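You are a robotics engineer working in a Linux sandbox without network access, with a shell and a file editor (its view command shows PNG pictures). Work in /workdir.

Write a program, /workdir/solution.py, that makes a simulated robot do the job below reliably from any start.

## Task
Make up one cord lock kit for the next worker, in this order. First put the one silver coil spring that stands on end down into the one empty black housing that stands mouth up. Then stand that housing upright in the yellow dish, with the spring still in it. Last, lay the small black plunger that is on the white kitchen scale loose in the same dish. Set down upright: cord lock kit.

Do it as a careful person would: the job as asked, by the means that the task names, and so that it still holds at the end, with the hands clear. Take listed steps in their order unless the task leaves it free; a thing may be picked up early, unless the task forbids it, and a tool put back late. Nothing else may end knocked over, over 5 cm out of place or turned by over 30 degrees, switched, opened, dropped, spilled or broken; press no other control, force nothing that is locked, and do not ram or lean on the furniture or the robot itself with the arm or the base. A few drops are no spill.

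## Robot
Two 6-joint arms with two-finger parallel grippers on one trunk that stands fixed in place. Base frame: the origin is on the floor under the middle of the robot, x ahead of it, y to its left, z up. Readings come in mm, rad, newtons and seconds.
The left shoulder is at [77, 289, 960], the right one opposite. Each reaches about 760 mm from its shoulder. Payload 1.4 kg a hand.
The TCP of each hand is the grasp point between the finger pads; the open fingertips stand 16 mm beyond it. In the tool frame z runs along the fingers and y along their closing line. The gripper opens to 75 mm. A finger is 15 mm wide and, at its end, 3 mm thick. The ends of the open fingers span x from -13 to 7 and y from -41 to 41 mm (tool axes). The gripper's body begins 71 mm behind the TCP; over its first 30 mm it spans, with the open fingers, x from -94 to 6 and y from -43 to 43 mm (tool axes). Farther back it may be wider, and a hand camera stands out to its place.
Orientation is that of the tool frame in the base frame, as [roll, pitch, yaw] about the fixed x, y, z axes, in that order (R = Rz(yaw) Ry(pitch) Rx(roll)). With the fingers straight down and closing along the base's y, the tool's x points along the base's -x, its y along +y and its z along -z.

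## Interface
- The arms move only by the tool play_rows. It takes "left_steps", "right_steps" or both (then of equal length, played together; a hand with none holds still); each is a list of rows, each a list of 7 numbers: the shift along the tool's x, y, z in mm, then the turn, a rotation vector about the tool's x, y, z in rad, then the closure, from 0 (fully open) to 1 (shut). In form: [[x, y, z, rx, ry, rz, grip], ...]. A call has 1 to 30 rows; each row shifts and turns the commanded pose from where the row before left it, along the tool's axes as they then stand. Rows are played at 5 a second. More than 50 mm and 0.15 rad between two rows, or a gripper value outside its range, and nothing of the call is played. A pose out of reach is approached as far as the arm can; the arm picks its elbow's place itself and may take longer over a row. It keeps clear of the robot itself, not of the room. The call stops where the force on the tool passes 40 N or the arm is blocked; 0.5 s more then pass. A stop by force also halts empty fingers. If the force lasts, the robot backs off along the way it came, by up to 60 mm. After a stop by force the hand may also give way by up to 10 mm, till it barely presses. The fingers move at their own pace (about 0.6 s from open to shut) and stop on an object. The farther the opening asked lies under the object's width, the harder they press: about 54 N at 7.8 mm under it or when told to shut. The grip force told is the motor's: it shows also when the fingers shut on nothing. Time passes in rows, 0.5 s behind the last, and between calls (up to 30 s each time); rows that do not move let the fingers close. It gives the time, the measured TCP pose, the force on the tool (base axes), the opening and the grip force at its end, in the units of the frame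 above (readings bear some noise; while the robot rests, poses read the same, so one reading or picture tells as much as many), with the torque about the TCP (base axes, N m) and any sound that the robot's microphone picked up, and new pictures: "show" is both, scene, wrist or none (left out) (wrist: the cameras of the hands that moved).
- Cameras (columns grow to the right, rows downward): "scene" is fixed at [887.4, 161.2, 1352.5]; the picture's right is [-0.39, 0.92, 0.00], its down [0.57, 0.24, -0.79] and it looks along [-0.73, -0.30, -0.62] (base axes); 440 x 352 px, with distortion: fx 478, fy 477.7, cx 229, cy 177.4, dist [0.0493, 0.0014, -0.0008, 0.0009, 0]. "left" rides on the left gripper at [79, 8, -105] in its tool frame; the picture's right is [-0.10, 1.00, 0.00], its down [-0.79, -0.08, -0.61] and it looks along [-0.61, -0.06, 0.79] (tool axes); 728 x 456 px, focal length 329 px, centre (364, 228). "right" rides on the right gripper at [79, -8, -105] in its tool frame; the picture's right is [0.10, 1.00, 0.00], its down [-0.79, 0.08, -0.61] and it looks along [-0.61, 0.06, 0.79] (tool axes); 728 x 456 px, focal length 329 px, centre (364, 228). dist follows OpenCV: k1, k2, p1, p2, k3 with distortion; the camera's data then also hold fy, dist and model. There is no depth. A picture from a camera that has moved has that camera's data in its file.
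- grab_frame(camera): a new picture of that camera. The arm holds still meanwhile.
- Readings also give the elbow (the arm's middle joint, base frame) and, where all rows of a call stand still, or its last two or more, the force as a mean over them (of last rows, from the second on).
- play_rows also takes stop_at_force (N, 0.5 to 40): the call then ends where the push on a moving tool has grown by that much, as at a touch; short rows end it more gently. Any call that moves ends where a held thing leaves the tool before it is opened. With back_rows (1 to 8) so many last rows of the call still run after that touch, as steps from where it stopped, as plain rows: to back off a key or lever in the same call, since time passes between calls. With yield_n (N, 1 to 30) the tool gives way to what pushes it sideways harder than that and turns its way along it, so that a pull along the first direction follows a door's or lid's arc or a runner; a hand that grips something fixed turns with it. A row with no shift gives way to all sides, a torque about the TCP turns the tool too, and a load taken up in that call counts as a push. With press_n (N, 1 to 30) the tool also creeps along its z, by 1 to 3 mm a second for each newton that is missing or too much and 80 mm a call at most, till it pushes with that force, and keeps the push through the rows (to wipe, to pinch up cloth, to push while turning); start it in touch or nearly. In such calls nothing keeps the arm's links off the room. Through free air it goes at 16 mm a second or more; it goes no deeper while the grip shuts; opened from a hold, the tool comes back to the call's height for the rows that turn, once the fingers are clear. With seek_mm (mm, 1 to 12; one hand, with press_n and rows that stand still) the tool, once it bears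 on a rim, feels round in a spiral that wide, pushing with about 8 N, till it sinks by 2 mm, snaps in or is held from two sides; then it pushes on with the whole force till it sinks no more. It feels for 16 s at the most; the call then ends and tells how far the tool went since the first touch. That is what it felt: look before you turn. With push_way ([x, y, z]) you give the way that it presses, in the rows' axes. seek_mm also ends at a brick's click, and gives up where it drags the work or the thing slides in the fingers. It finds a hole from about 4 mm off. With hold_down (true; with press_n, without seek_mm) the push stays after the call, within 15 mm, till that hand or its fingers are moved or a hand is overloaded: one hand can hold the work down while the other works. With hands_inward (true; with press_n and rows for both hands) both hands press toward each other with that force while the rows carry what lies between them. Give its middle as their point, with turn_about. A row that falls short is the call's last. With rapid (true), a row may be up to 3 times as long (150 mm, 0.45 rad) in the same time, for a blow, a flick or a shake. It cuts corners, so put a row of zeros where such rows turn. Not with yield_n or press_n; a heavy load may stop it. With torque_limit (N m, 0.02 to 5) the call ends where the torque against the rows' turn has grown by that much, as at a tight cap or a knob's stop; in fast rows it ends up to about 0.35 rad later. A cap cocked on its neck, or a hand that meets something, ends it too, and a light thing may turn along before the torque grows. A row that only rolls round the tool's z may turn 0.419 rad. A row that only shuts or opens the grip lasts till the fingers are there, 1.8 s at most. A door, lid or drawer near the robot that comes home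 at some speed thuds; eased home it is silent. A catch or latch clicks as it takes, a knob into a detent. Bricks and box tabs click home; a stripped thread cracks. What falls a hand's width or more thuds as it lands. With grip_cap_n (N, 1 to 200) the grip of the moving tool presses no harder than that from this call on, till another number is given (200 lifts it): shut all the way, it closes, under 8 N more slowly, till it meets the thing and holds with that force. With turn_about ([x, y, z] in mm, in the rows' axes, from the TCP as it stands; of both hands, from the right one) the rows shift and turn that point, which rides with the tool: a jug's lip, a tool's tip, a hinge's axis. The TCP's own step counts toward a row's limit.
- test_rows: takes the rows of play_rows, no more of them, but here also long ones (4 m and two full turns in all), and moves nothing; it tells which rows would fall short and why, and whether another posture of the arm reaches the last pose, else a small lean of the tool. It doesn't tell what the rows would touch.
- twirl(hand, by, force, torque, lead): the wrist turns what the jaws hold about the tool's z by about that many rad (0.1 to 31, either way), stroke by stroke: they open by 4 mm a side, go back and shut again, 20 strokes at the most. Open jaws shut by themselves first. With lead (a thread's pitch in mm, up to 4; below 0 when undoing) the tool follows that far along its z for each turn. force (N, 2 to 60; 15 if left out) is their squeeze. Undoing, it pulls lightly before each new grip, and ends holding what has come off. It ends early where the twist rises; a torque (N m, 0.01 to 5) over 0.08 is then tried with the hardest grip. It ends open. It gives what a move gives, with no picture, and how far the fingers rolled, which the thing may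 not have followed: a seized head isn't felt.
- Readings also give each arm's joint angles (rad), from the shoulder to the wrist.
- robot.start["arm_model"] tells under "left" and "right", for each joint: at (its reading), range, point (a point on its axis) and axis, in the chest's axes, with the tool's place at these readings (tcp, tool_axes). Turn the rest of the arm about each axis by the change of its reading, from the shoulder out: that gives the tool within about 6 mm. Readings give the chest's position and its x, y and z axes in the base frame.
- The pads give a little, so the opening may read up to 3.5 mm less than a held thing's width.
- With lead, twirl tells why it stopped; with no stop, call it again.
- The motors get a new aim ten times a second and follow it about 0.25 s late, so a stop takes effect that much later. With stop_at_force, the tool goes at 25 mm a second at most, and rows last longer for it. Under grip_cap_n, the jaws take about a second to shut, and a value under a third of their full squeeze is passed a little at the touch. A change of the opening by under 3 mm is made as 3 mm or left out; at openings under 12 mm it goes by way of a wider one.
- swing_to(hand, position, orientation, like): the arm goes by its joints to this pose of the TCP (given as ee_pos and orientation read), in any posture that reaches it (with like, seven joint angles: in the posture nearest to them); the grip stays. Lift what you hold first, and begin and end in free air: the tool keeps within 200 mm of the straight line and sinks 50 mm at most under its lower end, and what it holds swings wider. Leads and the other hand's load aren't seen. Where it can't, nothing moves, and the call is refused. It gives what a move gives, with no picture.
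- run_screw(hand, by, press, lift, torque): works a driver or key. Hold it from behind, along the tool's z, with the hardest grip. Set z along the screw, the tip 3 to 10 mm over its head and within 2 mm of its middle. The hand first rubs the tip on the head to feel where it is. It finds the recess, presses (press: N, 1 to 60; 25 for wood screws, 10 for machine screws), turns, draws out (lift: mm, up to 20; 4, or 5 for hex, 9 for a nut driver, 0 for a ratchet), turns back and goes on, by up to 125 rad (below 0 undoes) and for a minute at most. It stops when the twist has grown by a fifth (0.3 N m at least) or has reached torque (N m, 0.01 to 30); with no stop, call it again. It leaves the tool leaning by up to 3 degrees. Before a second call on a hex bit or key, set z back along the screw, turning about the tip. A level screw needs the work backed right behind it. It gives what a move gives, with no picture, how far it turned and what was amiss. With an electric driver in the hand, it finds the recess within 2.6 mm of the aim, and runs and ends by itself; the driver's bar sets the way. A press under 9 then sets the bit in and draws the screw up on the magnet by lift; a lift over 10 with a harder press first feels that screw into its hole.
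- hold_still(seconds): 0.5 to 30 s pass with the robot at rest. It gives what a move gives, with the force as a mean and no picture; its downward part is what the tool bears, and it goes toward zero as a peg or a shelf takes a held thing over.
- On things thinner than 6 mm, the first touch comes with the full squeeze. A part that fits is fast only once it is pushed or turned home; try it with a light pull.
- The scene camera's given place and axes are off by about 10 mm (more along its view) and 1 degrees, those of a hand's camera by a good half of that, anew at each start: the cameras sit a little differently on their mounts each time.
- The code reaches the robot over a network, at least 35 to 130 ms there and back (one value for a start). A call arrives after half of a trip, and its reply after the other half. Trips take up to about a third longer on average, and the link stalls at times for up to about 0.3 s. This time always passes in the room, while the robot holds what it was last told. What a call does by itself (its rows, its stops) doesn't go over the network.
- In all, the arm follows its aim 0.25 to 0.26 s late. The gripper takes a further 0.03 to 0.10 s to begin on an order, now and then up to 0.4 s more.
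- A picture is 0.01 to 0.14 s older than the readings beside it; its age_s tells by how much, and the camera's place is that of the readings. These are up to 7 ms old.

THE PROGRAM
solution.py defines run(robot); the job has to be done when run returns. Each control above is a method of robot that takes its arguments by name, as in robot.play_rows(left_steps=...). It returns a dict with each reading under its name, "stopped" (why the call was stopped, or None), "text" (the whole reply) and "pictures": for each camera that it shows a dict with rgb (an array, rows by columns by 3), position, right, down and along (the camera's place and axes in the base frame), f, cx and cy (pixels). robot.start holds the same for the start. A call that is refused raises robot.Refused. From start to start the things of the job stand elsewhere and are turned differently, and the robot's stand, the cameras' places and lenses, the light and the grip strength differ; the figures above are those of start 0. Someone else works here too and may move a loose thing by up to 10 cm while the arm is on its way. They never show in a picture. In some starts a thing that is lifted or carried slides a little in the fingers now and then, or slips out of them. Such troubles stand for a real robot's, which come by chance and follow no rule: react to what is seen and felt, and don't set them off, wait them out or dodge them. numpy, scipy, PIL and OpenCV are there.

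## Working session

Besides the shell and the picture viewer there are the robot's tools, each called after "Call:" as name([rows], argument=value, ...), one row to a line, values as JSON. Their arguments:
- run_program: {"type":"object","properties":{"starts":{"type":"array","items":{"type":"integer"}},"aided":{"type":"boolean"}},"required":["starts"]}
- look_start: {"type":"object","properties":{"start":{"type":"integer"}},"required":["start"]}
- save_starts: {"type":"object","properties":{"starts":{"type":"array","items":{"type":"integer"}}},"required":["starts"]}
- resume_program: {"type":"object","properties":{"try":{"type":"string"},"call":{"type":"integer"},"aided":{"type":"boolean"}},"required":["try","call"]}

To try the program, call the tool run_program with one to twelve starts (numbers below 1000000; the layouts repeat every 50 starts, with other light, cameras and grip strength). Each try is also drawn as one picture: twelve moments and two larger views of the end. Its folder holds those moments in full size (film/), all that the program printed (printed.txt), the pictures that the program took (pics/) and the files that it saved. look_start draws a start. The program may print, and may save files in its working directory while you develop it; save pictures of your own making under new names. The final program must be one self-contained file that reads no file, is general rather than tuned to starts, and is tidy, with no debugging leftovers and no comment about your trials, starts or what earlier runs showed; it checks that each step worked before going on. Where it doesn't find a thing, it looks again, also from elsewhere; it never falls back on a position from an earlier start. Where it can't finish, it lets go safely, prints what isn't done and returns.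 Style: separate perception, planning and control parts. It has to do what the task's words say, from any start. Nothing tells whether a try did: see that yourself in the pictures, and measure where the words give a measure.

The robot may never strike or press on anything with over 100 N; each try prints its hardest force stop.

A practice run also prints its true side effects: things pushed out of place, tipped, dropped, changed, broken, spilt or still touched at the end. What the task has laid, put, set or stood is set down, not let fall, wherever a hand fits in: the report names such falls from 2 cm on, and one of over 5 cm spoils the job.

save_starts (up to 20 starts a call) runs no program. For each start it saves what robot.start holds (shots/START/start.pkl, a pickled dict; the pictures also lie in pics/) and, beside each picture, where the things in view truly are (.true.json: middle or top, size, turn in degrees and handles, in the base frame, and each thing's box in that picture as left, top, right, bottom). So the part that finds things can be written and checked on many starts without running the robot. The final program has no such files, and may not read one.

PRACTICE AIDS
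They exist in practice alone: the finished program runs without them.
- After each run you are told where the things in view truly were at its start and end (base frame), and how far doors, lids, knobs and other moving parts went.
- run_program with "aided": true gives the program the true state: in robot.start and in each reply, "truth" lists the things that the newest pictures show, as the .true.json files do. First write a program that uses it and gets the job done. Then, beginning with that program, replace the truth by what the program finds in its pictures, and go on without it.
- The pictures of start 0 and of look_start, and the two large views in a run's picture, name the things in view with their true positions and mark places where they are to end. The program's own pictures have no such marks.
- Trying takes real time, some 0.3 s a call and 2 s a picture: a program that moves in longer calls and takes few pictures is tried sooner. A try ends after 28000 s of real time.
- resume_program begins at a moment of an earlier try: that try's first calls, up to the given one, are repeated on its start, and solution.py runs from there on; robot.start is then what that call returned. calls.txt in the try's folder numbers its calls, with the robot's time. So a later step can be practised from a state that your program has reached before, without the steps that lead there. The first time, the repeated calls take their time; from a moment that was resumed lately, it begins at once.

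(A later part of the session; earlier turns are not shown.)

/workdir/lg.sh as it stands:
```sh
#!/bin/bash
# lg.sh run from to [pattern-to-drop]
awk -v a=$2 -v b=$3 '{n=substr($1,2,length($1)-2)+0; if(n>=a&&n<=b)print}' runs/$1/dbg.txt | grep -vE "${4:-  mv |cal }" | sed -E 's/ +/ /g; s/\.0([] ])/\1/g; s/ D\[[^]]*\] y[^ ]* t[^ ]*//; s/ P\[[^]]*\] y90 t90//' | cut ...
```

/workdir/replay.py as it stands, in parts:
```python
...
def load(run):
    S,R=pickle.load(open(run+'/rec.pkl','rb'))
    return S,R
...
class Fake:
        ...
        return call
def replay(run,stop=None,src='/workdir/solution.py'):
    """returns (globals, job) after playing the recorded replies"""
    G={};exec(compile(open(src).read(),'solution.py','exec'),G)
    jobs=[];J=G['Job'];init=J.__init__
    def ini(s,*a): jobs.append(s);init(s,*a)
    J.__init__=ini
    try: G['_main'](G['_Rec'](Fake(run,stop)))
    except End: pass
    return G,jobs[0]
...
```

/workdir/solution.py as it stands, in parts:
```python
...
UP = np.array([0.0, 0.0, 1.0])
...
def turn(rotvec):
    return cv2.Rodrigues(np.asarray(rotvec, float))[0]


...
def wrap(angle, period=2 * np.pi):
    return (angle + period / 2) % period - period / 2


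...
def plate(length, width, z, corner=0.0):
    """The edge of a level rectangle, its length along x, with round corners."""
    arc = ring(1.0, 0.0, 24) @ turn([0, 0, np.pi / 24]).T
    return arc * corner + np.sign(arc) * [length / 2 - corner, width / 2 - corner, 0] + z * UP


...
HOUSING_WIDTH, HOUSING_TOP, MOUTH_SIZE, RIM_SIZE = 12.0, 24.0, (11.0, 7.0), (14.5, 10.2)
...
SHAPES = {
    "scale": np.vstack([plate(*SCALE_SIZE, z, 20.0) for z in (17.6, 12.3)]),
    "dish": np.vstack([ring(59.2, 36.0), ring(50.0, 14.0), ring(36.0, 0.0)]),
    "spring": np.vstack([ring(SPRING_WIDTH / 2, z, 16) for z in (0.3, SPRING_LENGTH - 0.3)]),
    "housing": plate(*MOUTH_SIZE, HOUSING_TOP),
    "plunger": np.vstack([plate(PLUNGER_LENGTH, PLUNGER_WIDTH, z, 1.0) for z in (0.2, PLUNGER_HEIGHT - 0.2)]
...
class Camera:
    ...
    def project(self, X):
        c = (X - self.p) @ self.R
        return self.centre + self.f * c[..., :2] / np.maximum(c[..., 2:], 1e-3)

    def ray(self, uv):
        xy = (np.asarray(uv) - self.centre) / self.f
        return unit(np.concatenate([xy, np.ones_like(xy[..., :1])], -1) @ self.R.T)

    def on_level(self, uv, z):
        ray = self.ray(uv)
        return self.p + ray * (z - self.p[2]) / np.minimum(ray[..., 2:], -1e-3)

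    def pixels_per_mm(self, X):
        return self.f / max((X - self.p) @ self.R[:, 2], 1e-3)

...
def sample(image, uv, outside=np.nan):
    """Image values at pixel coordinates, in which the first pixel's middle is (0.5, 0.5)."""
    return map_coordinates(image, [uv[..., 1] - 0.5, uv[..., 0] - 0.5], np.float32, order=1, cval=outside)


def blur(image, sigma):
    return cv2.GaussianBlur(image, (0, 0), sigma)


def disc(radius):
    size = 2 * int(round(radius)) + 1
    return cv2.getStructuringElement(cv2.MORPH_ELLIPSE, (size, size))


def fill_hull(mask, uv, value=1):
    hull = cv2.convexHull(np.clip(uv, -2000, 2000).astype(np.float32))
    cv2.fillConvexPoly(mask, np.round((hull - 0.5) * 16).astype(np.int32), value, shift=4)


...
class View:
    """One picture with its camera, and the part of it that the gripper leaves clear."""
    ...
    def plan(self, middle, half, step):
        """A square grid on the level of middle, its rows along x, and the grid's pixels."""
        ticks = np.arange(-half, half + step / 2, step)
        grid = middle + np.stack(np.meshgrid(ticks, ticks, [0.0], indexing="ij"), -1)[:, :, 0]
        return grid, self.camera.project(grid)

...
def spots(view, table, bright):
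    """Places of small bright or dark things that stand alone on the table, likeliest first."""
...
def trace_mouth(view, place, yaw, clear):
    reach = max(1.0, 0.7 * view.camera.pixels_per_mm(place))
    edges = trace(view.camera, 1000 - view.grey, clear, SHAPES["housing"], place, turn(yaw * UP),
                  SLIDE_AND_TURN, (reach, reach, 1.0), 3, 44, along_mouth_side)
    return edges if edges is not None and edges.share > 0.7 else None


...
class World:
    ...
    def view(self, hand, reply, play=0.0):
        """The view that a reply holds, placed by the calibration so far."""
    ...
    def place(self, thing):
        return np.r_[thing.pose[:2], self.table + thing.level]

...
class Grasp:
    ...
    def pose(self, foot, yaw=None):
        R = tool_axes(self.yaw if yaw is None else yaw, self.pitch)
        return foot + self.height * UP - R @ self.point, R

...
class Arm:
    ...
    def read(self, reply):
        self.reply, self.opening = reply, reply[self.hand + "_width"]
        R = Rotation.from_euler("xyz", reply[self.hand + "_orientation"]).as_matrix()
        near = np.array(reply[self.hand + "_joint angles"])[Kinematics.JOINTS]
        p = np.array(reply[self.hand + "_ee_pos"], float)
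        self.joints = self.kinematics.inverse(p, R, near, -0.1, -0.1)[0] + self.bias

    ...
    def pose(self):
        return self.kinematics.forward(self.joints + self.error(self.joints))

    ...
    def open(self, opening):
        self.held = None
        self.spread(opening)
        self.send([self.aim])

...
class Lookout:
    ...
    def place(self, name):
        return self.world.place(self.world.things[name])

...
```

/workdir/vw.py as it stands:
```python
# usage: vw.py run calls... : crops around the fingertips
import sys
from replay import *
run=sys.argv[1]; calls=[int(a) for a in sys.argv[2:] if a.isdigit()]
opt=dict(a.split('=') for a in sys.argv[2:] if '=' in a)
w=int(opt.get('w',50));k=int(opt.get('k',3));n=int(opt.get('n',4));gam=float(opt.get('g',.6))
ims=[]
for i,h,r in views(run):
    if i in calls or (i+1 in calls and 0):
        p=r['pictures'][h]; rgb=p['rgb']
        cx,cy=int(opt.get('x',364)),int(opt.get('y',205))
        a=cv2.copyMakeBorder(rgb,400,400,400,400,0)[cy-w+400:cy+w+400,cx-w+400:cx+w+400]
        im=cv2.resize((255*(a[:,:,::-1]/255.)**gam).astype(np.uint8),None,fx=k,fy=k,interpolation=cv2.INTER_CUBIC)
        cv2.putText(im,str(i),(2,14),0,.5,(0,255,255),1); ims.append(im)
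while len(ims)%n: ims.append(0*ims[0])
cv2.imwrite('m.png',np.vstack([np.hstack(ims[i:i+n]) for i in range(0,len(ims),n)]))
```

View /workdir/m.png

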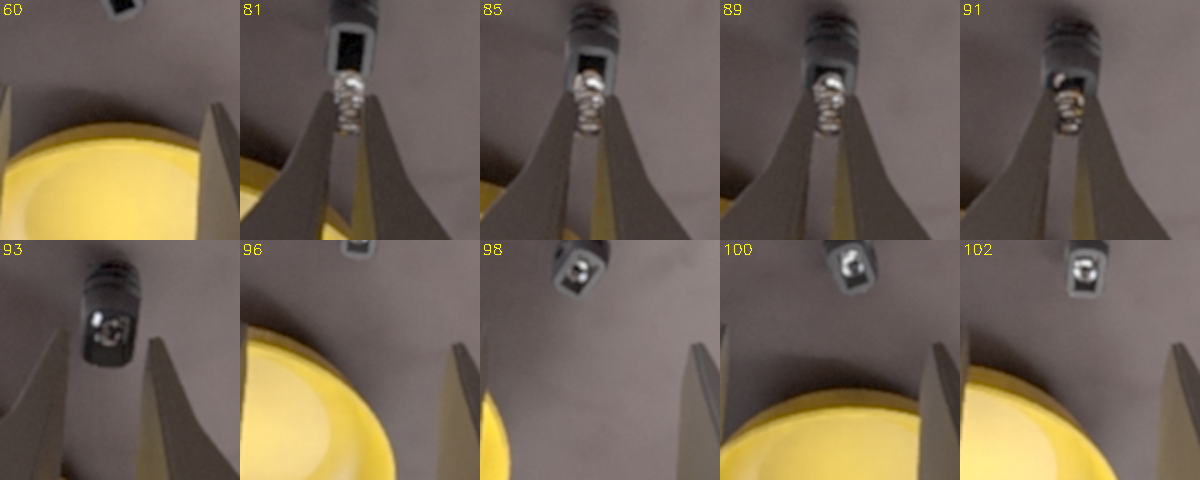

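```bash
cd /workdir && rm -f m.png && python vw.py runs/012_start18 73 75 77 79 83 85 87 89 92 94 96 98 w=75 k=2 n=6 y=175 && ./lg.sh 012_start9 40 130 | head -70
```

```text
[40] gripped housing 11.50 9.70 [ 0.7 0 25]
[44] set [1.7 0.2 3.2]
[45] set [1.6 0.3 3.1]
[46] set [1.7 0.3 2.9]
[47] truth S[385 -95 758] y-89 t0 H[ 456 -109 762] y-155 t0
[49] truth S[385 -95 758] y-89 t0 H[ 456 -109 762] y-155 t0
[53] see housing [-0.4 -0 0] 25 0.7623111 glint 0.41
[55] see housing [-0.9 2.4 0] 25 0.7190045 glint 0.44
[57] see housing [ 1.4 -1.7 0] 25 0.7783469 glint 0.34
[57] SPRING right [0 0]
[60] see spring [-1.1 0.2 -0] 0 0.26
[62] see spring [ 0.4 -0.4 -0] 0 0.21
[64] see spring [-0.2 -0.8 -0] 0 0.38
[66] see spring [-0 0.3 -0] 0 0.24
[66] take spring miss [ 0.6 0 -0.6]
[67] gripped spring 5.20 12.60 [-0.2 0 27.1]
[69] truth S[385 -95 804] y-89 t0 H[ 456 -109 762] y-155 t0
[71] see housing [-0 -0.3 0] 25 0.8630745 glint 0.21
[73] slide 0.20
[73] mouth (array([-0.3, 0.9, 0]), 26)
[73] aim [-0.5 0.9 12.6]
[73] truth S[ 455 -110 796] y-95 t0 H[ 456 -109 762] y-155 t0
[75] slide 0.42
[75] mouth (array([-0.1, 0.1, 0]), 17)
[75] aim [-0.2 0.2 4.6]
[75] truth S[ 455 -110 788] y-96 t0 H[ 456 -109 762] y-155 t0
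[77] slide 0.20
[77] mouth (array([ 0.0, -0.2, -0]), 22)
[77] aim [1.4 0 5.3]
[77] truth S[ 456 -109 789] y-96 t0 H[ 456 -109 762] y-155 t0
[79] slide 0.42
[79] mouth (array([0.2, 0.0, 0]), 15)
[79] aim [ 2.3 -0 -1.2]
[79] truth S[ 457 -108 782] y-96 t1 H[ 456 -109 762] y-155 t0
[81] slide 0.23
[81] mouth None
[81] aim [ 3 -0.1 -10.2]
[81] truth S[ 457 -108 773] y-96 t1 H[ 456 -109 762] y-155 t0
[83] truth S[ 457 -108 761] y-96 t0 H[ 456 -109 762] y-155 t0
[86] see housing [-9.1 -6.1 -0] 110 0.5264141 glint 0.57
[88] see housing NOT FOUND 0.4103947
[90] see housing [-0.8 2.3 -0] 92 0.51534903 glint 0.70
[92] see housing [-0.8 -1.1 -0] 108 0.5920252 glint 0.52
[94] see spring [54.5 18.2 -0] 0 0.93
[96] see spring NOT FOUND 1.87
[98] see spring [-1.2 -4.2 -0] 0 0.82
[100] see spring NOT FOUND 1.18
[100] TROUBLE the housing is out of reach
[101] truth S[ 457 -108 761] y-96 t0 H[ 456 -109 762] y-155 t0
[103] see housing NOT FOUND 0.54771554
[105] see housing NOT FOUND 0.42703724
[107] see housing NOT FOUND 0.5596811
[109] see housing NOT FOUND 0.4485122
[111] see housing NOT FOUND 0.3092332
[113] see housing [ 12 -26.4 0] 0 0.3953464 glint 0.31
[115] see housing NOT FOUND 0.12
[117] see housing [ 8.7 10.9 0] 0 0.3553299 glint 0.34
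[119] see spring NOT FOUND 1.14
[121] see spring NOT FOUND 2.02
[123] see spring [54.4 14.4 -0] 0 0.88
[125] see spring NOT FOUND 1.65
[127] see spring [-2.8 -2.2 -0] 0 0.82
[129] see spring NOT FOUND 1.13
[129] SPRING right [ 0 -5.8]
```

View /workdir/m.png

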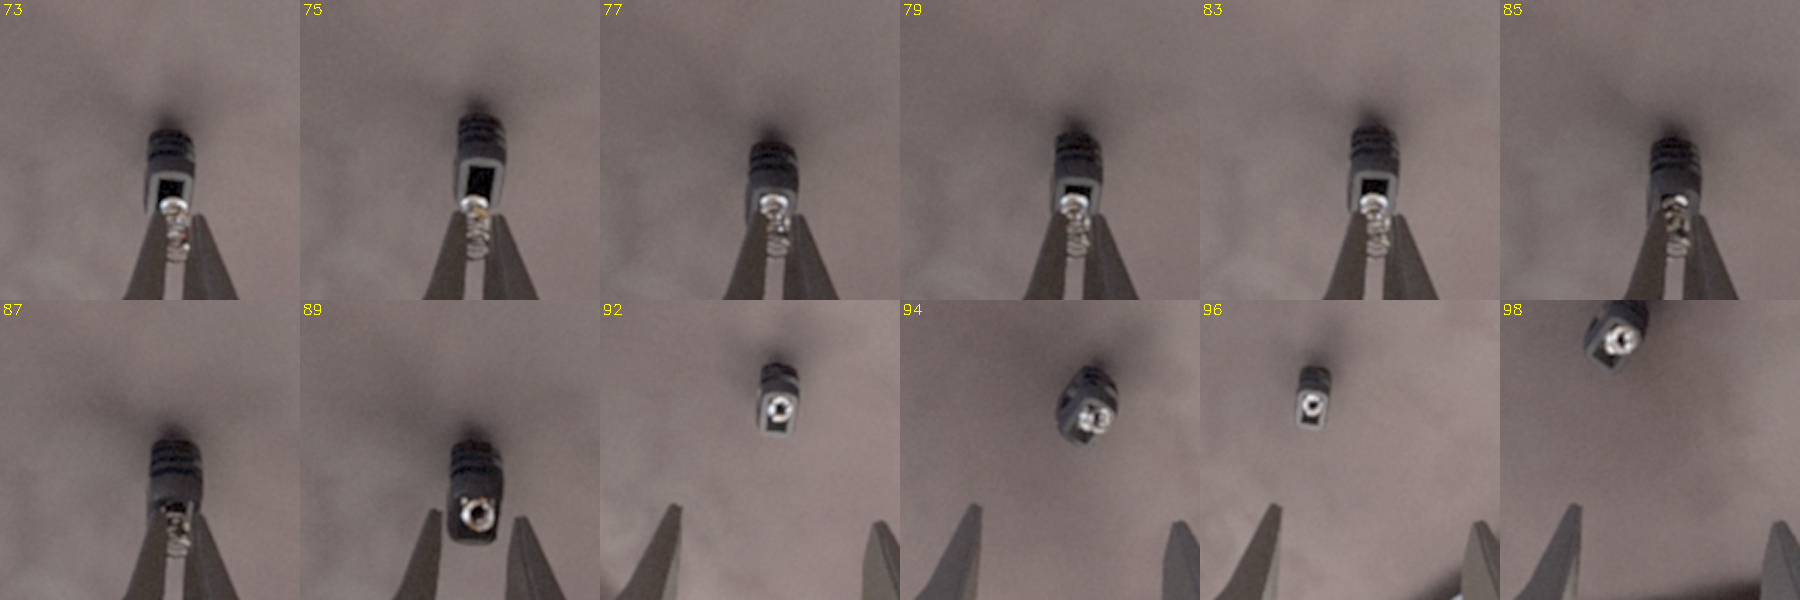

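```bash
cd /workdir && cat > t18.py <<'E'
# dataset of housing views: (picture, camera, truth place/yaw by BA, state)
from replay import *
import pickle,sys
out=[]
for run,upto in (("012_start0",104),("012_start18",102),("012_start9",112)):
    G={};exec(compile(open('solution.py').read(),'solution.py','exec'),G)
    L=G['Lookout'];orig=L.sight;st={'pose':None,'in':False}
    J=G['Job'];oi=J.insert
    def ins(s,*a):
        oi(s,*a);t=s.world.things['housing'];st['pose']=(s.world.place(t).copy(),t.pose[2]);st['in']=True
    J.insert=ins
    def sight(s,arm,name,within=130.):
        r=orig(s,arm,name,within)
        if name=='housing':
            v=s.view;t=s.world.things['housing']
            if st['in'] or r:
                pl,yaw=st['pose'] if st['in'] else (s.world.place(t).copy(),t.pose[2])
                out.append(dict(run=run,call=len(G['_REC']),rgb=v.rgb.astype(np.uint8),clear=v.clear.astype(np.uint8),cam=(v.camera.p,v.camera.R,v.f,v.centre),place=pl,yaw=yaw,loaded=st['in']))
        return r
    L.sight=sight
    try: G['_main'](G['_Rec'](Fake('runs/'+run,upto)))
    except End: pass
pickle.dump(out,open('hv.pkl','wb'));print(len(out),sum(o['loaded'] for o in out))
E
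python t18.py && cat > t19.py <<'E'
import pickle,numpy as np,cv2
exec(open('solution.py').read())
D=pickle.load(open('hv.pkl','rb'));ims=[]
for d in D:
    if not d['loaded']: continue
    cam=Camera(*d['cam']);m=cam.project(d['place']+16*UP);s=cam.pixels_per_mm(d['place'])
    uv=m+np.stack(np.meshgrid(*[np.linspace(-20*s,20*s,200)]*2),-1)
    im=cv2.remap(d['rgb'],(uv[...,0]-.5).astype('f'),(uv[...,1]-.5).astype('f'),cv2.INTER_CUBIC)[:,:,::-1].copy()
    for p in cam.project(d['place']+SHAPES['housing'][::6]@turn(d['yaw']*UP).T): cv2.circle(im,tuple(((p-m)/(40*s)*199+99.5).astype(int).tolist()),1,(0,0,255),-1)
    cv2.putText(im,"%s %d %.1f"%(d['run'][9:],d['call'],s),(2,14),0,.5,(0,255,255),1);ims.append(im)
n=7
while len(ims)%n: ims.append(0*ims[0])
cv2.imwrite('m.png',np.vstack([np.hstack(ims[i:i+n]) for i in range(0,len(ims),n)]))
E
rm -f m.png; python t19.py
```

```text
100 the housing is out of reach
53 19
```

View /workdir/m.png

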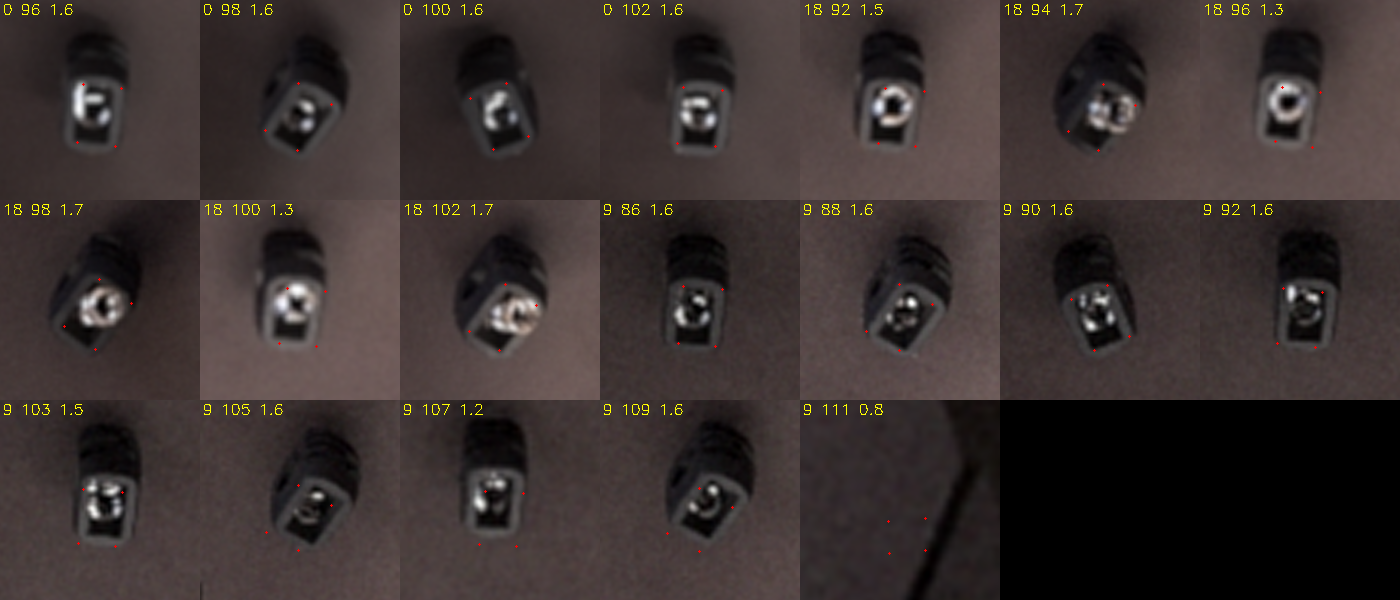

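```bash
cd /workdir && cat > t20.py <<'E'
# space-carve: mean darkness images from side views -> print profile
import pickle,numpy as np,cv2
from scipy.optimize import minimize
exec(open('solution.py').read())
D=[d for d in pickle.load(open('hv.pkl','rb')) if not d['loaded']]
V=[]
for d in D:
    v=View.__new__(View);v.rgb=d['rgb'].astype('f');v.grey=v.rgb.mean(2);v.camera=Camera(*d['cam']);v.clear=d['clear'].astype('f')
    e=trace_mouth(v,d['place'],d['yaw'],v.clear)
    if e is None: continue
    m=v.camera.project(e.place+14*UP);s=v.camera.pixels_per_mm(e.place)
    uv=m+np.stack(np.meshgrid(*[np.linspace(-20*s,20*s,160)]*2),-1)
    V.append((v,e,m,s,np.log(sample(v.grey,uv,0)+10),sample(v.clear,uv,0)>.5))
print(len(V))
Z=[0,6,12,16,20,24]
def masks(v,e,m,s,pts):
    a=np.zeros((160,160),np.uint8);fill_hull(a,(v.camera.project(e.place+pts@e.axes.T)-m)/(40*s)*159+80,255);return blur(a.astype('f')/255,0.7/(40*s)*159)
def cost(x,show=False):
    body=np.vstack([plate(x[2*k],x[2*k+1],z,min(x[12],x[2*k+1]/2) if z<24 else x[13]) for k,z in enumerate(Z)]);c=0;ims=[]
    for v,e,m,s,val,ok in V:
        b=masks(v,e,m,s,body);r=masks(v,e,m,s,body[-24:]);mo=masks(v,e,m,s,SHAPES['housing'])
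        yy,xx=np.mgrid[:160,:160]/80-1
        A=np.stack([np.ones_like(b),b,r,mo,xx*(1-b),yy*(1-b)],-1)[ok];y=val[ok]
        k=np.linalg.lstsq(A,y,rcond=None)[0];q=((A@k-y)**2).sum()/((y-y.mean())**2).sum();c+=q
        if show: print(np.round(k[1:4],2),round(1-q,2),end='; ')
    return c/len(V)
x=np.array([14,10,17,11,19,12,19,12,17.5,11.5,14.5,10.2,4,1.5])
for it in range(7):
    st=.8*.7**it
    for k in range(14):
        c=cost(x)
        for sg in (1,-1):
            y=x.copy();y[k]+=sg*st
            if cost(y)<c: x=y;break
    print(cost(x),x)
cost(x,True)
E
time python t20.py
```

```text
34
0.21639843833800954 [14.8 10.8 17.8 11.8 18.2 11.2 18.2 11.2 16.7 11.5 13.7  9.4  4.0  2.3]
0.2137127689824468 [15.4 11.4 17.8 11.2 17.6 11.2 17.6 10.6 16.1 10.9 13.7  9.4  4.0  2.3]
0.21251345440701053 [15.8 11.4 17.8 11.2 17.6 11.6 17.2 11.0 16.5 11.3 13.7  9.8  4.0  2.7]
0.21220857698448328 [15.8 11.4 17.8 11.2 17.4 11.3 17.0 11.0 16.3 11.3 13.7  9.8  4.0  2.4]
0.21213788975113643 [15.8 11.4 17.8 11.2 17.2 11.3 16.8 11.0 16.3 11.3 13.7  9.8  4.0  2.4]
0.21213542377139116 [15.8 11.4 17.8 11.2 17.2 11.3 16.8 10.9 16.3 11.3 13.7  9.8  4.0  2.4]
0.21213542377139116 [15.8 11.4 17.8 11.2 17.2 11.3 16.8 10.9 16.3 11.3 13.7  9.8  4.0  2.4]
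[-0.5  1.0 -1.2] 0.67; [-0.7  1.1 -1.1] 0.74; [-0.5  0.9 -1.4] 0.69; [-0.6  0.9 -1.6] 0.78; [-0.7  0.7 -1.4] 0.83; [-0.7  0.5 -1.2] 0.88; [-0.6  0.3 -1.1] 0.83; [-0.8  1.6 -1.9] 0.77; [-0.7  1.2 -1.5] 0.77; [-0.7  1.1 -1.6] 0.77; [-0.9  1.4 -1.9] 0.77; [-1.0  1.6 -1.5] 0.82; [-0.9  1.3 -1.8] 0.84; [-1.1  1.6 -1.3] 0.79; [-0.7  0.6 -1.3] 0.79; [-0.7  0.3 -1.0] 0.83; [-0.6  0.2 -1.0] 0.83; [-0.6  0.2 -1.0] 0.79; [-0.9  1.7 -2.1] 0.79; [-0.8  1.3 -1.6] 0.81; [-1.0  1.6 -2.0] 0.81; [-1.1  1.6 -2.0] 0.83; [-0.2 -0.1 -0.6] 0.38; [-0.9  1.2 -1.2] 0.75; [-0.8  1.1 -1.4] 0.76; [-0.9  1.3 -1.3] 0.73; [-0.8  1.1 -1.6] 0.84; [-0.8  0.8 -1.3] 0.87; [-0.8  0.7 -1.2] 0.88; [-0.9  0.7 -1.2] 0.87; [-1.0  1.8 -2.0] 0.83; [-0.8  1.2 -1.6] 0.79; [-0.9  1.2 -1.5] 0.83; [-1.1  1.7 -1.9] 0.84; 
real	0m28.127s
user	0m52.157s
sys	0m1.757s
```

```bash
cd /workdir && cat t6.py | head -40; cat ed.py; cat > h_new.py <<'E'
HOUSING_BODY = np.vstack([plate(16.0, 11.4, 0, 4), plate(17.6, 11.3, 6, 4), plate(16.8, 11.3, 19, 4), plate(14.0, 10.0, 24, 2.4)])
def housing_parts(camera, place, yaw, half, step):
    """Which cells of a plan on the level of the rim show the ground round a housing, its wall, its rim and its mouth."""
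    masks = np.zeros((3, 2 * half + 1, 2 * half + 1), np.uint8)
    for mask, points in zip(masks, (HOUSING_BODY, HOUSING_BODY[-24:], SHAPES["housing"])):
        seen = camera.on_level(camera.project(place + points @ turn(yaw * UP).T), place[2] + HOUSING_TOP)
        fill_hull(mask, (seen - place)[:, 1::-1] / step + half + 0.5)
    body, rim, mouth = masks
    return cv2.dilate(body, disc(2.5 / step)) - body, body - body * rim, rim - mouth, mouth

def match_housing(view, place, yaws, within=14, step=0.4):
    half = int(30 / step)
    grid, uv = view.plan(place + HOUSING_TOP * UP, within + half * step, step)
    values = np.log(sample(blur(view.grey, 0.5), uv, 60) + 10)
    known = sample(view.clear, uv, 0)
    unlit = cv2.erode(values, disc(1.3 / step))
    best = (0, None, None)
    for yaw in yaws:
        parts = housing_parts(view.camera, place, yaw, half, step)
        count, total, squares = np.array([[cv2.matchTemplate(known * image ** power, part.astype(np.float32), cv2.TM_CCORR)
                         for part, image in zip(parts, (values, values, values, unlit))] for power in range(3)], float)
        count = np.maximum(count, 1)
        ground, wall, rim, mouth = means = total / count
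        rest = (squares - total * means).sum(0)
        score = 1 - rest / (squares.sum(0) - total.sum(0) ** 2 / count.sum(0) + 0.01 * count.sum(0))
        score *= (wall < ground - 0.15) & (mouth < rim - 0.2) & (count > 0.6 * np.sum(parts, (1, 2))[:, None, None]).all(0)
        k = np.unravel_index(score.argmax(), score.shape)
        if score[k] > best[0]:
            best = (score[k], grid[half:, half:][k] - HOUSING_TOP * UP, yaw)
    return best
E
cat > t21.py <<'E'
import pickle,numpy as np,cv2,time
exec(open('solution.py').read());exec(open('h_new.py').read())
D=pickle.load(open('hv.pkl','rb'));rng=np.random.default_rng(0);t=time.time();neg=[]
for d in D:
    v=View.__new__(View);v.rgb=d['rgb'].astype('f');v.grey=v.rgb.mean(2);v.camera=Camera(*d['cam']);v.clear=d['clear'].astype('f')
    s,p,y=match_housing(v,d['place']+np.r_[rng.uniform(-8,8,2),0],np.arange(18)*np.pi/18)
    print(d['run'][9:],d['call'],'L' if d['loaded'] else 'e','%.2f'%s,None if p is None else (p-d['place'])[:2],None if p is None else round(np.degrees(wrap(y-d['yaw'],np.pi))),end=' | ')
    for _,sp in spots(v,750,False)[:3]:
        if np.linalg.norm(sp-d['place'])>40: neg.append(match_housing(v,sp,np.arange(18)*np.pi/18)[0])
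print(time.time()-t,np.round(np.sort(neg)[::-1]*100))
E
python t21.py
```

```text
from lib import *
N={'housing':'cord lock housing with spring','spring':'coil spring','plunger':'cord lock plunger','dish':'yellow dish'}
ims=[]
for s in (4,15,17,12,2,9):
    L,T=loadlog(f'runs/005_start{s}');W=World(L[0][2]);out='';t0=time.time()
    rough=locate_scale(View(L[0][2]['pictures']['scene']),750);n=0
    for tag,st,r in L[1:]:
        if not r.get('pictures'): continue
        v=W.view(st['h'],r);v.dbg=0
        if tag=='scale': v.finger_edges=find_fingers(v,40)
        e=find_scale(v,W.table,W.things['scale'].pose if W.things else rough) if tag in('scale','plunger') else None
        if e: W.note(v,'scale',e,100)
        if tag!='scale':
            th=W.things.get(tag);p=W.place(th) if th else np.r_[ctr(T[N[tag]])[:2],W.table]
            if tag=='plunger':
                sc=W.things['scale'];c=W.place(sc)+18*UP
                keys=c+box([-86,86],[-55,55],[0])@turn(sc.pose[2]*UP).T
                e=find_plunger(v,c,100,keys)
            if tag=='housing': e=find_upright(v,tag,p,50)
            if tag=='spring': e=find_upright(v,tag,p,50)
            if tag=='dish': e=find_dish(v,W.table)
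            out+=' %s%s:%s/%.2f'%(st['h'][0],tag[0],'-' if e is None else '%.1f'%np.linalg.norm(e.place[:2]-p[:2]),v.dbg)
            if tag=='housing' and e: out+='g%.2f'%glint_in_mouth(v,e.place,e.yaw)
            if tag in('plunger',):
                ims.append(zoom(v,v.camera.project((p if e is None else e.place)+[0,0,3]),32,3,.6,[] if e is None else [(e.seen,(0,0,255)),(v.camera.project(e.place+SHAPES['plunger']@e.axes.T),(0,255,0))],f'{s} {v.dbg:.2f} {0 if e is None else np.degrees(e.yaw)-T[N[tag]]["yaw"]:.0f}'))
            n+=1
            if e: W.note(v,tag,e,20,18*(tag=='plunger'))
        W.adjust(v,3)
    print(s,out,round(time.time()-t0,1))
    print('  table',round(W.table,1),{k:(W.things[k].pose[:2]-ctr(T[N[k]])[:2]).round(1) for k in N if k in W.things},'yaw',[round(np.degrees(wrap(W.things[k].pose[2]-np.radians(T[N[k]]['yaw']),np.pi))) for k in('housing','plunger')])
sheet(ims[:18],6)
def sub(f,a,b,n=1):
    f='/workdir/src/'+f+'.py';s=open(f).read(); assert a in s,(f,a); open(f,'w').write(s.replace(a,b,n))
def cut(f,a,b,new):
    f='/workdir/src/'+f+'.py';s=open(f).read(); i=s.index(a); j=s.index(b,i+1) if b else len(s); open(f,'w').write(s[:i]+new+s[j:])
0 24 e 0.74 [ 0.2 -0.5] 3 | 0 26 e 0.68 [ 0.3 -0.1] 2 | 0 28 e 0.84 [ 0.2 -0.2] 2 | 0 37 e 0.92 [0.1 0.1] 1 | 0 39 e 0.94 [-0.1  0.2] 1 | 0 41 e 0.87 [ 0.3 -0.4] 1 | 0 43 e 0.87 [ 0.5 -0.7] 1 | 0 56 e 0.83 [0.1 0.0] 5 | 0 58 e 0.79 [ 0.2 -0.1] 5 | 0 60 e 0.87 [-0.0 -0.0] 5 | 0 79 e 0.87 [ 0.1 -0.0] 5 | 0 96 L 0.63 [-8.1 -6.4] 65 | 0 98 L 0.60 [-6.6 -6.7] -65 | 0 100 L 0.55 [ 0.8 -0.3] -5 | 0 102 L 0.64 [-8.2 -5.6] -75 | 18 22 e 0.74 [-0.2 -0.2] -2 | 18 24 e 0.86 [-0.2 -0.1] -2 | 18 26 e 0.71 [ 0.0 -0.2] -2 | 18 35 e 0.82 [-0.2 -0.2] -1 | 18 37 e 0.84 [-0.3 -0.7] -1 | 18 39 e 0.79 [-0.5 -0.5] -1 | 18 41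 e 0.77 [-0.1 -0.6] -1 | 18 53 e 0.79 [-0.1 -0.2] 4 | 18 55 e 0.81 [ 0.0 -0.0] 4 | 18 57 e 0.86 [-0.3  0.1] 4 | 18 71 e 0.87 [-0.2 -0.2] 4 | 18 92 L 0.85 [-7.6 -9.9] 83 | 18 94 L 0.66 [-5.0 -8.8] 73 | 18 96 L 0.85 [-9.2 -9.3] 83 | 18 98 L 0.74 [-7.5 -8.4] -87 | 18 100 L 0.81 [ -7.5 -10.4] -87 | 18 102 L 0.68 [-1.3 -9.5] -37 | 9 18 e 0.79 [ 2.8 -3.2] 74 | 9 20 e 0.73 [-7.2 -6.9] -5 | 9 22 e 0.84 [ 0.2 -0.3] -5 | 9 24 e 0.78 [0.1 0.0] 5 | 9 33 e 0.89 [-0.2  0.1] 5 | 9 35 e 0.90 [-0.0  0.0] 5 | 9 37 e 0.89 [-0.1  0.3] 5 | 9 39 e 0.87 [-0.0  0.2] 4 | 9 53 e 0.84 [ 0.1 -0.0] 5 | 9 55 e 0.85 [ 0.1 -0.2] 5 | 9 57 e 0.88 [0.2 0.2] 5 | 9 71 e 0.86 [-0.2  0.1] 5 | 9 86 L 0.80 [-8.6 -5.9] 85 | 9 88 L 0.74 [-0.8  1.1] 5 | 9 90 L 0.77 [-9.8 -4.2] 75 | 9 92 L 0.69 [-1.1  0.9] 5 | 9 103 L 0.86 [-12.4  -5.6] 85 | 9 105 L 0.72 [-2.6  0.8] 5 | 9 107 L 0.85 [-12.3  -9.5] 85 | 9 109 L 0.71 [-2.8 -0.8] 5 | 9 111 L 0.00 None None | 31.212174892425537 [75.0 67.0 63.0 63.0 62.0 62.0 62.0 60.0 58.0 55.0 55.0 55.0 54.0 53.0 52.0 52.0 51.0 50.0 49.0 46.0 45.0 41.0 41.0 41.0 38.0 37.0 35.0 32.0 31.0 29.0 24.0 24.0  0.0  0.0  0.0  0.0  0.0  0.0  0.0  0.0  0.0  0.0  0.0  0.0  0.0  0.0  0.0  0.0  0.0
  0.0  0.0  0.0  0.0  0.0  0.0  0.0  0.0  0.0  0.0]
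```

```bash
cd /workdir && cat > h_new.py <<'E'
HOUSING_BODY = np.vstack([plate(16.0, 11.4, 0, 4), plate(17.6, 11.3, 6, 4), plate(16.8, 11.3, 19, 4), plate(14.0, 10.0, 24, 2.4)])
def housing_parts(camera, place, yaw, half, step):
    masks = np.zeros((3, 2 * half + 1, 2 * half + 1), np.uint8)
    for mask, points in zip(masks, (HOUSING_BODY, HOUSING_BODY[-24:], SHAPES["housing"])):
        seen = camera.on_level(camera.project(place + points @ turn(yaw * UP).T), place[2] + HOUSING_TOP)
        fill_hull(mask, (seen - place)[:, 1::-1] / step + half + 0.5)
    body, rim, mouth = masks
    return np.array([cv2.dilate(body, disc(RING / step)) - body, body - body * rim, rim - mouth, mouth], np.float32)
RING=3;CAP=0.1;MW=0.5
def match_housing(view, place, yaws, within=14, step=0.5):
    half = int(30 / step)
    grid, uv = view.plan(place + HOUSING_TOP * UP, within + half * step, step)
    values = np.log(sample(blur(view.grey, 0.5), uv, 60) + 10)
    known = sample(view.clear, uv, 0)
    values -= cv2.medianBlur((45 * values).astype(np.uint8), 101) / np.float32(45)
    capped = np.minimum(values, CAP)
    uneven = np.minimum(cv2.morphologyEx(values, cv2.MORPH_GRADIENT, disc(1.3 / step)),1)
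    best = (0, None, None)
    for yaw in yaws:
        parts = housing_parts(view.camera, place, yaw, half, step)
        count, total, squares = np.array([[cv2.matchTemplate(known * capped ** power, part, cv2.TM_CCORR)
                         for part in parts] for power in range(3)], float)
        count = np.maximum(count, 1)
        ground, wall, rim, mouth = means = total / count
        rest = (squares - total * means)
        # fixed support: everything dark in the window that is unexplained counts
        gain = (total * means)[1:3].sum(0) + MW*np.maximum((total*means)[3], 0) - rest[0] - total[0]*means[0]
        score = gain / ((capped * known) ** 2)[half-30:-half+30, half-30:-half+30].sum()
        if MODE==1:
            score = 1 - rest[:3].sum(0) / (squares[:3].sum(0) - total[:3].sum(0) ** 2 / count[:3].sum(0) + 0.01 * count[:3].sum(0))
        if MODE==2:
            score = (ground - wall) + 0.5*(rim-wall) + MW*(rim-mouth)
        if MODE==3:
            peak = cv2.matchTemplate(np.maximum(values,0), parts[3], cv2.TM_CCORR)
            out = cv2.matchTemplate(np.maximum(values,0), parts[0]+parts[1], cv2.TM_CCORR)
            score = (ground - wall) + 0.5*(rim-wall) + MW*(rim-mouth) + (peak-out)/count[3]
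        score = score*((wall < ground - 0.15) & (count > 0.6 * np.sum(parts, (1, 2))[:, None, None]).all(0))
        k = np.unravel_index(score.argmax(), score.shape)
        if score[k] > best[0]:
            best = (score[k], grid[half:, half:][k] - HOUSING_TOP * UP, yaw)
    return best
E
cat > t21.py <<'E'
import pickle,numpy as np,cv2,time,sys
exec(open('solution.py').read());exec(open('h_new.py').read())
D=pickle.load(open('hv.pkl','rb'))[:-1];V=[]
for d in D:
    v=View.__new__(View);v.rgb=d['rgb'].astype('f');v.grey=v.rgb.mean(2);v.camera=Camera(*d['cam']);v.clear=d['clear'].astype('f');V.append(v)
for cfg in sys.argv[1:]:
  exec(cfg);rng=np.random.default_rng(0);t=time.time();neg=[];res=[]
  for d,v in zip(D,V):
    s,p,y=match_housing(v,d['place']+np.r_[rng.uniform(-6,6,2),0],np.arange(18)*np.pi/18)
    e=99 if p is None else np.linalg.norm(p-d['place']);a=99 if p is None else abs(np.degrees(wrap(y-d['yaw'],np.pi)))
    res.append((d['loaded'],s,e,a))
  r=np.array(res);print(cfg,round(time.time()-t))
  for L in (0,1):
    q=r[r[:,0]==L];ok=(q[:,2]<3.8)&(q[:,3]<16);print('  L',L,'ok',ok.sum(),'/',len(q),'score %.2f..%.2f'%(q[ok,1].min(),q[ok,1].max()),'err',q[ok,2].mean().round(1),q[ok,3].mean().round(1),'bad',q[~ok,1:].round(1).tolist())
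E
python t21.py "MODE=0" "MODE=1" "MODE=2" "MODE=3"
```

```text
MODE=0 10
  L 0 ok 29 / 34 score 0.36..0.62 err 1.4 5.7 bad [[0.4, 3.0, 45.2], [0.5, 2.8, 31.2], [0.4, 1.6, 21.3], [0.4, 2.0, 21.4], [0.6, 8.8, 83.8]]
  L 1 ok 12 / 18 score 0.35..0.61 err 1.8 5.4 bad [[0.5, 4.0, 55.1], [0.5, 2.5, 45.1], [0.4, 2.0, 16.5], [0.6, 4.0, 5.2], [0.6, 4.2, 5.2], [0.6, 5.2, 5.2]]
MODE=1 10
  L 0 ok 30 / 34 score 0.48..0.78 err 0.4 3.4 bad [[0.5, 13.2, 8.8], [0.6, 12.3, 8.9], [0.5, 12.3, 71.4], [0.7, 11.6, 83.8]]
  L 1 ok 18 / 18 score 0.54..0.74 err 1.5 4.6 bad []
MODE=2 10
  L 0 ok 29 / 34 score 1.00..1.99 err 0.3 3.6 bad [[1.1, 14.0, 0.8], [1.3, 13.7, 8.8], [1.3, 12.3, 8.9], [1.1, 12.3, 71.4], [1.4, 11.6, 83.8]]
  L 1 ok 18 / 18 score 0.91..1.44 err 1.5 4.4 bad []
MODE=3 11
  L 0 ok 29 / 34 score 0.95..1.95 err 0.3 3.6 bad [[1.0, 14.0, 0.8], [1.3, 13.7, 8.8], [1.3, 12.3, 8.9], [1.0, 12.3, 71.4], [1.4, 12.1, 83.8]]
  L 1 ok 18 / 18 score 1.22..1.57 err 1.5 4.4 bad []
```

```bash
cd /workdir && cat > t22.py <<'E'
import pickle,numpy as np,cv2,time,sys
exec(open('solution.py').read());exec(open('h_new.py').read());MODE=3
D=pickle.load(open('hv.pkl','rb'))[:-1];ims=[];rng=np.random.default_rng(0)
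for d in D:
    v=View.__new__(View);v.rgb=d['rgb'].astype('f');v.grey=v.rgb.mean(2);v.camera=cam=Camera(*d['cam']);v.clear=d['clear'].astype('f')
    sc,p,y=match_housing(v,d['place']+np.r_[rng.uniform(-6,6,2),0],np.arange(18)*np.pi/18)
    if np.linalg.norm(p-d['place'])<4: continue
    m=cam.project(d['place']+16*UP);s=cam.pixels_per_mm(d['place'])
    uv=m+np.stack(np.meshgrid(*[np.linspace(-30*s,30*s,200)]*2),-1)
    im=cv2.remap(d['rgb'],(uv[...,0]-.5).astype('f'),(uv[...,1]-.5).astype('f'),cv2.INTER_CUBIC)[:,:,::-1].copy()
    for pl,yy,c in ((d['place'],d['yaw'],(0,0,255)),(p,y,(0,255,0))):
      for q in cam.project(pl+SHAPES['housing'][::6]@turn(yy*UP).T): cv2.circle(im,tuple(((q-m)/(60*s)*199+99.5).astype(int).tolist()),1,c,-1)
    cv2.putText(im,"%s %d %.1f"%(d['run'][9:],d['call'],s),(2,14),0,.5,(0,255,255),1);ims.append(im)
cv2.imwrite('m.png',np.hstack(ims))
E
rm -f m.png; python t22.py
```

```text
(no output)
```

View /workdir/m.png

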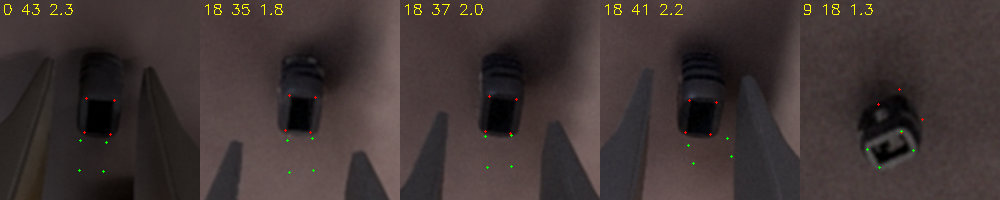

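```bash
cd /workdir && cat > h_new.py <<'E'
HOUSING_BODY = np.vstack([plate(16.0, 11.4, 0, 4), plate(17.6, 11.3, 6, 4), plate(16.8, 11.3, 19, 4), plate(14.0, 10.0, 24, 2.4)])
def housing_parts(camera, place, yaw, half, step):
    masks = np.zeros((3, 2 * half + 1, 2 * half + 1), np.uint8)
    for mask, points in zip(masks, (HOUSING_BODY, HOUSING_BODY[-24:], SHAPES["housing"])):
        seen = camera.on_level(camera.project(place + points @ turn(yaw * UP).T), place[2] + HOUSING_TOP)
        fill_hull(mask, (seen - place)[:, 1::-1] / step + half + 0.5)
    body, rim, mouth = masks
    return np.array([cv2.dilate(body, disc(RING / step)) - body, body - body * rim, rim - mouth, mouth], np.float32)
RING=3;A=1;B=1;C=1;MODE=0
def match_housing(view, place, yaws, within=14, step=0.5):
    half = int(30 / step)
    grid, uv = view.plan(place + HOUSING_TOP * UP, within + half * step, step)
    values = np.log(sample(blur(view.grey, 0.5), uv, 60) + 10)
    known = sample(view.clear, uv, 0)
    best = (0, None, None)
    for yaw in yaws:
        parts = housing_parts(view.camera, place, yaw, half, step)
        count, total, squares = np.array([[cv2.matchTemplate(known * values ** power, part, cv2.TM_CCORR)
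                         for part in parts] for power in range(3)], float)
        count = np.maximum(count, 1)
        ground, wall, rim, mouth = means = total / count
        spread = np.sqrt(np.maximum(squares / count - means ** 2, 0))
        hollow = np.hypot(rim - mouth, spread[3])
        if MODE==0: score = 2*np.sqrt(np.maximum(ground - wall, 0) * hollow) - A*spread[0] - B*spread[1] - C*spread[2]
        if MODE==1: score = np.sqrt(np.maximum(ground - wall, 0) * hollow) /(A*spread[0] + B*spread[1] + C*spread[2]+.1)
        score = score*(count > 0.6 * np.sum(parts, (1, 2))[:, None, None]).all(0)
        k = np.unravel_index(score.argmax(), score.shape)
        if score[k] > best[0]:
            best = (score[k], grid[half:, half:][k] - HOUSING_TOP * UP, yaw)
    return best
E
python t21.py "MODE=0" "MODE=1" "MODE=0;A=1;B=1;C=.5" "MODE=0;A=2;B=2;C=1" "MODE=1;A=1;B=1;C=.5"
```

```text
MODE=0 10
  L 0 ok 33 / 34 score 0.49..1.54 err 0.4 3.3 bad [[0.8, 12.1, 83.8]]
  L 1 ok 18 / 18 score 0.48..0.77 err 1.5 4.6 bad []
MODE=1 10
  L 0 ok 33 / 34 score 0.71..1.42 err 0.4 3.3 bad [[0.9, 12.1, 83.8]]
  L 1 ok 18 / 18 score 0.72..0.96 err 1.5 4.6 bad []
MODE=0;A=1;B=1;C=.5 10
  L 0 ok 33 / 34 score 0.61..1.63 err 0.4 3.3 bad [[0.8, 11.6, 83.8]]
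  L 1 ok 18 / 18 score 0.53..0.82 err 1.7 4.9 bad []
MODE=0;A=2;B=2;C=1 10
  L 0 ok 31 / 34 score 0.00..0.96 err 0.4 3.4 bad [[0.0, 99.0, 99.0], [0.0, 99.0, 99.0], [0.2, 11.6, 83.8]]
  L 1 ok 11 / 18 score 0.02..0.23 err 2.0 4.6 bad [[0.0, 99.0, 99.0], [0.0, 99.0, 99.0], [0.0, 99.0, 99.0], [0.0, 99.0, 99.0], [0.0, 99.0, 99.0], [0.0, 99.0, 99.0], [0.0, 99.0, 99.0]]
MODE=1;A=1;B=1;C=.5 9
  L 0 ok 33 / 34 score 0.83..1.55 err 0.4 3.3 bad [[1.0, 11.6, 83.8]]
  L 1 ok 18 / 18 score 0.81..1.02 err 1.6 4.6 bad []
```

```bash
cd /workdir && cat > t23.py <<'E'
import pickle,numpy as np,cv2,time,sys
exec(open('solution.py').read());exec(open('h_new.py').read())
D=pickle.load(open('hv.pkl','rb'))[:-1];neg=[];em=[];obs={}
def coil(view,place,yaw):
    step=.25
    grid,uv=view.plan(place+HOUSING_TOP*UP,9,step);val=sample(view.rgb.min(2),uv,0)
    loc=(grid-place)@turn(yaw*UP);out=(np.abs(loc[...,:2])-np.array(MOUTH_SIZE)/2).max(-1)
    rim=np.median(val[(out>.2)&(out<1.4)]);ins=val[out<-.3]
    top=np.percentile(ins,96)
    w=(val>(max(top,rim*1.2)+rim)/2)&(out<2.5)
    return top/(rim+3),np.mean(ins>rim)*100,np.mean(ins>np.percentile(ins,5)*.5+rim*.5)*100,(loc[w].mean(0)[:2] if w.any() else None)
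for d in D:
    v=View.__new__(View);v.rgb=d['rgb'].astype('f');v.grey=v.rgb.mean(2);v.camera=Camera(*d['cam']);v.clear=d['clear'].astype('f')
    s,p,y=match_housing(v,d['place'],np.arange(18)*np.pi/18)
    s,p,y=match_housing(v,p,y+np.radians([-6,-3,0,3,6]),2,.25)
    y=d['yaw']+wrap(y-d['yaw'],np.pi)
    c=coil(v,p,y);ray=(p+24*UP-v.camera.p)@turn(y*UP);t=ray[:2]/-ray[2]
    if d['loaded']:
        print(d['run'][9:],d['call'],'%.2f'%s,round(np.degrees(y-d['yaw'])),'%.2f %.0f %.0f'%c[:3],c[3],t)
        if c[3] is not None: obs.setdefault(d['run'],[]).append((c[3],t))
    else: em.append('%.2f/%.0f/%.0f'%c[:3])
    for _,sp in spots(v,750,False)[:4]:
        if np.linalg.norm(sp-d['place'])>40: neg.append(match_housing(v,sp,np.arange(18)*np.pi/18)[0])
print(*em);print(np.round(np.sort(neg)[::-1][:20]*100))
for r,o in obs.items():
    for i in range(len(o)-1):
        if np.linalg.norm(o[i][1]-o[i+1][1])>.25:
            dt=o[i][1]-o[i+1][1];print(r[9:],round((o[i][0]-o[i+1][0])@dt/(dt@dt),1),end='; ')
E
python t23.py
```

```text
0 96 0.46 -2 3.24 45 66 [-2.1 -1.2] [0.4 0.0]
0 98 0.52 2 2.19 23 57 [-1.8  0.1] [0.4 0.2]
0 100 0.53 -2 3.27 46 67 [-2.3  0.3] [ 0.4 -0.2]
0 102 0.52 2 2.39 36 67 [-1.7 -0.9] [0.5 0.0]
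18 92 0.68 0 2.17 44 61 [-2.4  0.1] [0.5 0.1]
18 94 0.49 -3 2.66 51 65 [-1.6  0.3] [0.4 0.3]
18 96 0.66 0 2.05 48 66 [-2.2 -0.6] [0.5 0.0]
18 98 0.55 -10 4.33 69 77 [-0.8 -0.3] [0.3 0.2]
18 100 0.55 0 2.21 50 67 [-2.9 -0.6] [0.5 0.1]
18 102 0.52 0 2.29 55 70 [-1.8  0.6] [0.4 0.4]
9 86 0.65 2 2.68 28 55 [-1.1 -1.0] [0.4 0.0]
9 88 0.67 -1 1.57 12 38 [-2.2 -2.2] [0.4 0.3]
9 90 0.72 1 2.69 31 59 [-1.9  0.9] [ 0.5 -0.2]
9 92 0.74 2 2.14 18 40 [-4.0 -1.5] [0.5 0.0]
9 103 0.75 2 2.45 33 54 [-2.0 -1.2] [0.5 0.1]
9 105 0.74 -1 1.31 9 40 [-2.8 -1.9] [0.4 0.3]
9 107 0.69 2 2.09 20 47 [-1.6 -1.9] [0.5 0.1]
9 109 0.81 -1 1.65 11 38 [-1.5 -2.4] [0.5 0.3]
1.01/5/32 1.17/8/35 0.89/3/20 0.63/0/10 0.67/0/10 0.50/0/5 0.33/0/2 0.72/0/19 0.81/2/19 0.60/0/12 0.59/0/10 0.74/0/28 0.59/0/10 0.77/0/35 0.68/0/13 0.70/0/11 0.51/0/5 0.59/1/7 0.67/0/19 0.80/1/17 0.59/0/11 0.67/0/11 0.81/0/37 0.99/6/33 0.99/5/18 1.00/5/26 0.62/0/9 0.50/0/5 0.54/0/7 0.48/0/5 0.60/0/11 0.73/0/14 0.60/0/9 0.54/0/7
[26.0 25.0 19.0 18.0 13.0  2.0  0.0  0.0  0.0  0.0  0.0  0.0  0.0  0.0  0.0  0.0  0.0  0.0  0.0  0.0]
0 -0.6; 18 -0.4; 18 2.0; 18 -1.8; 18 2.5; 9 -6.9; 9 -2.1; 
```

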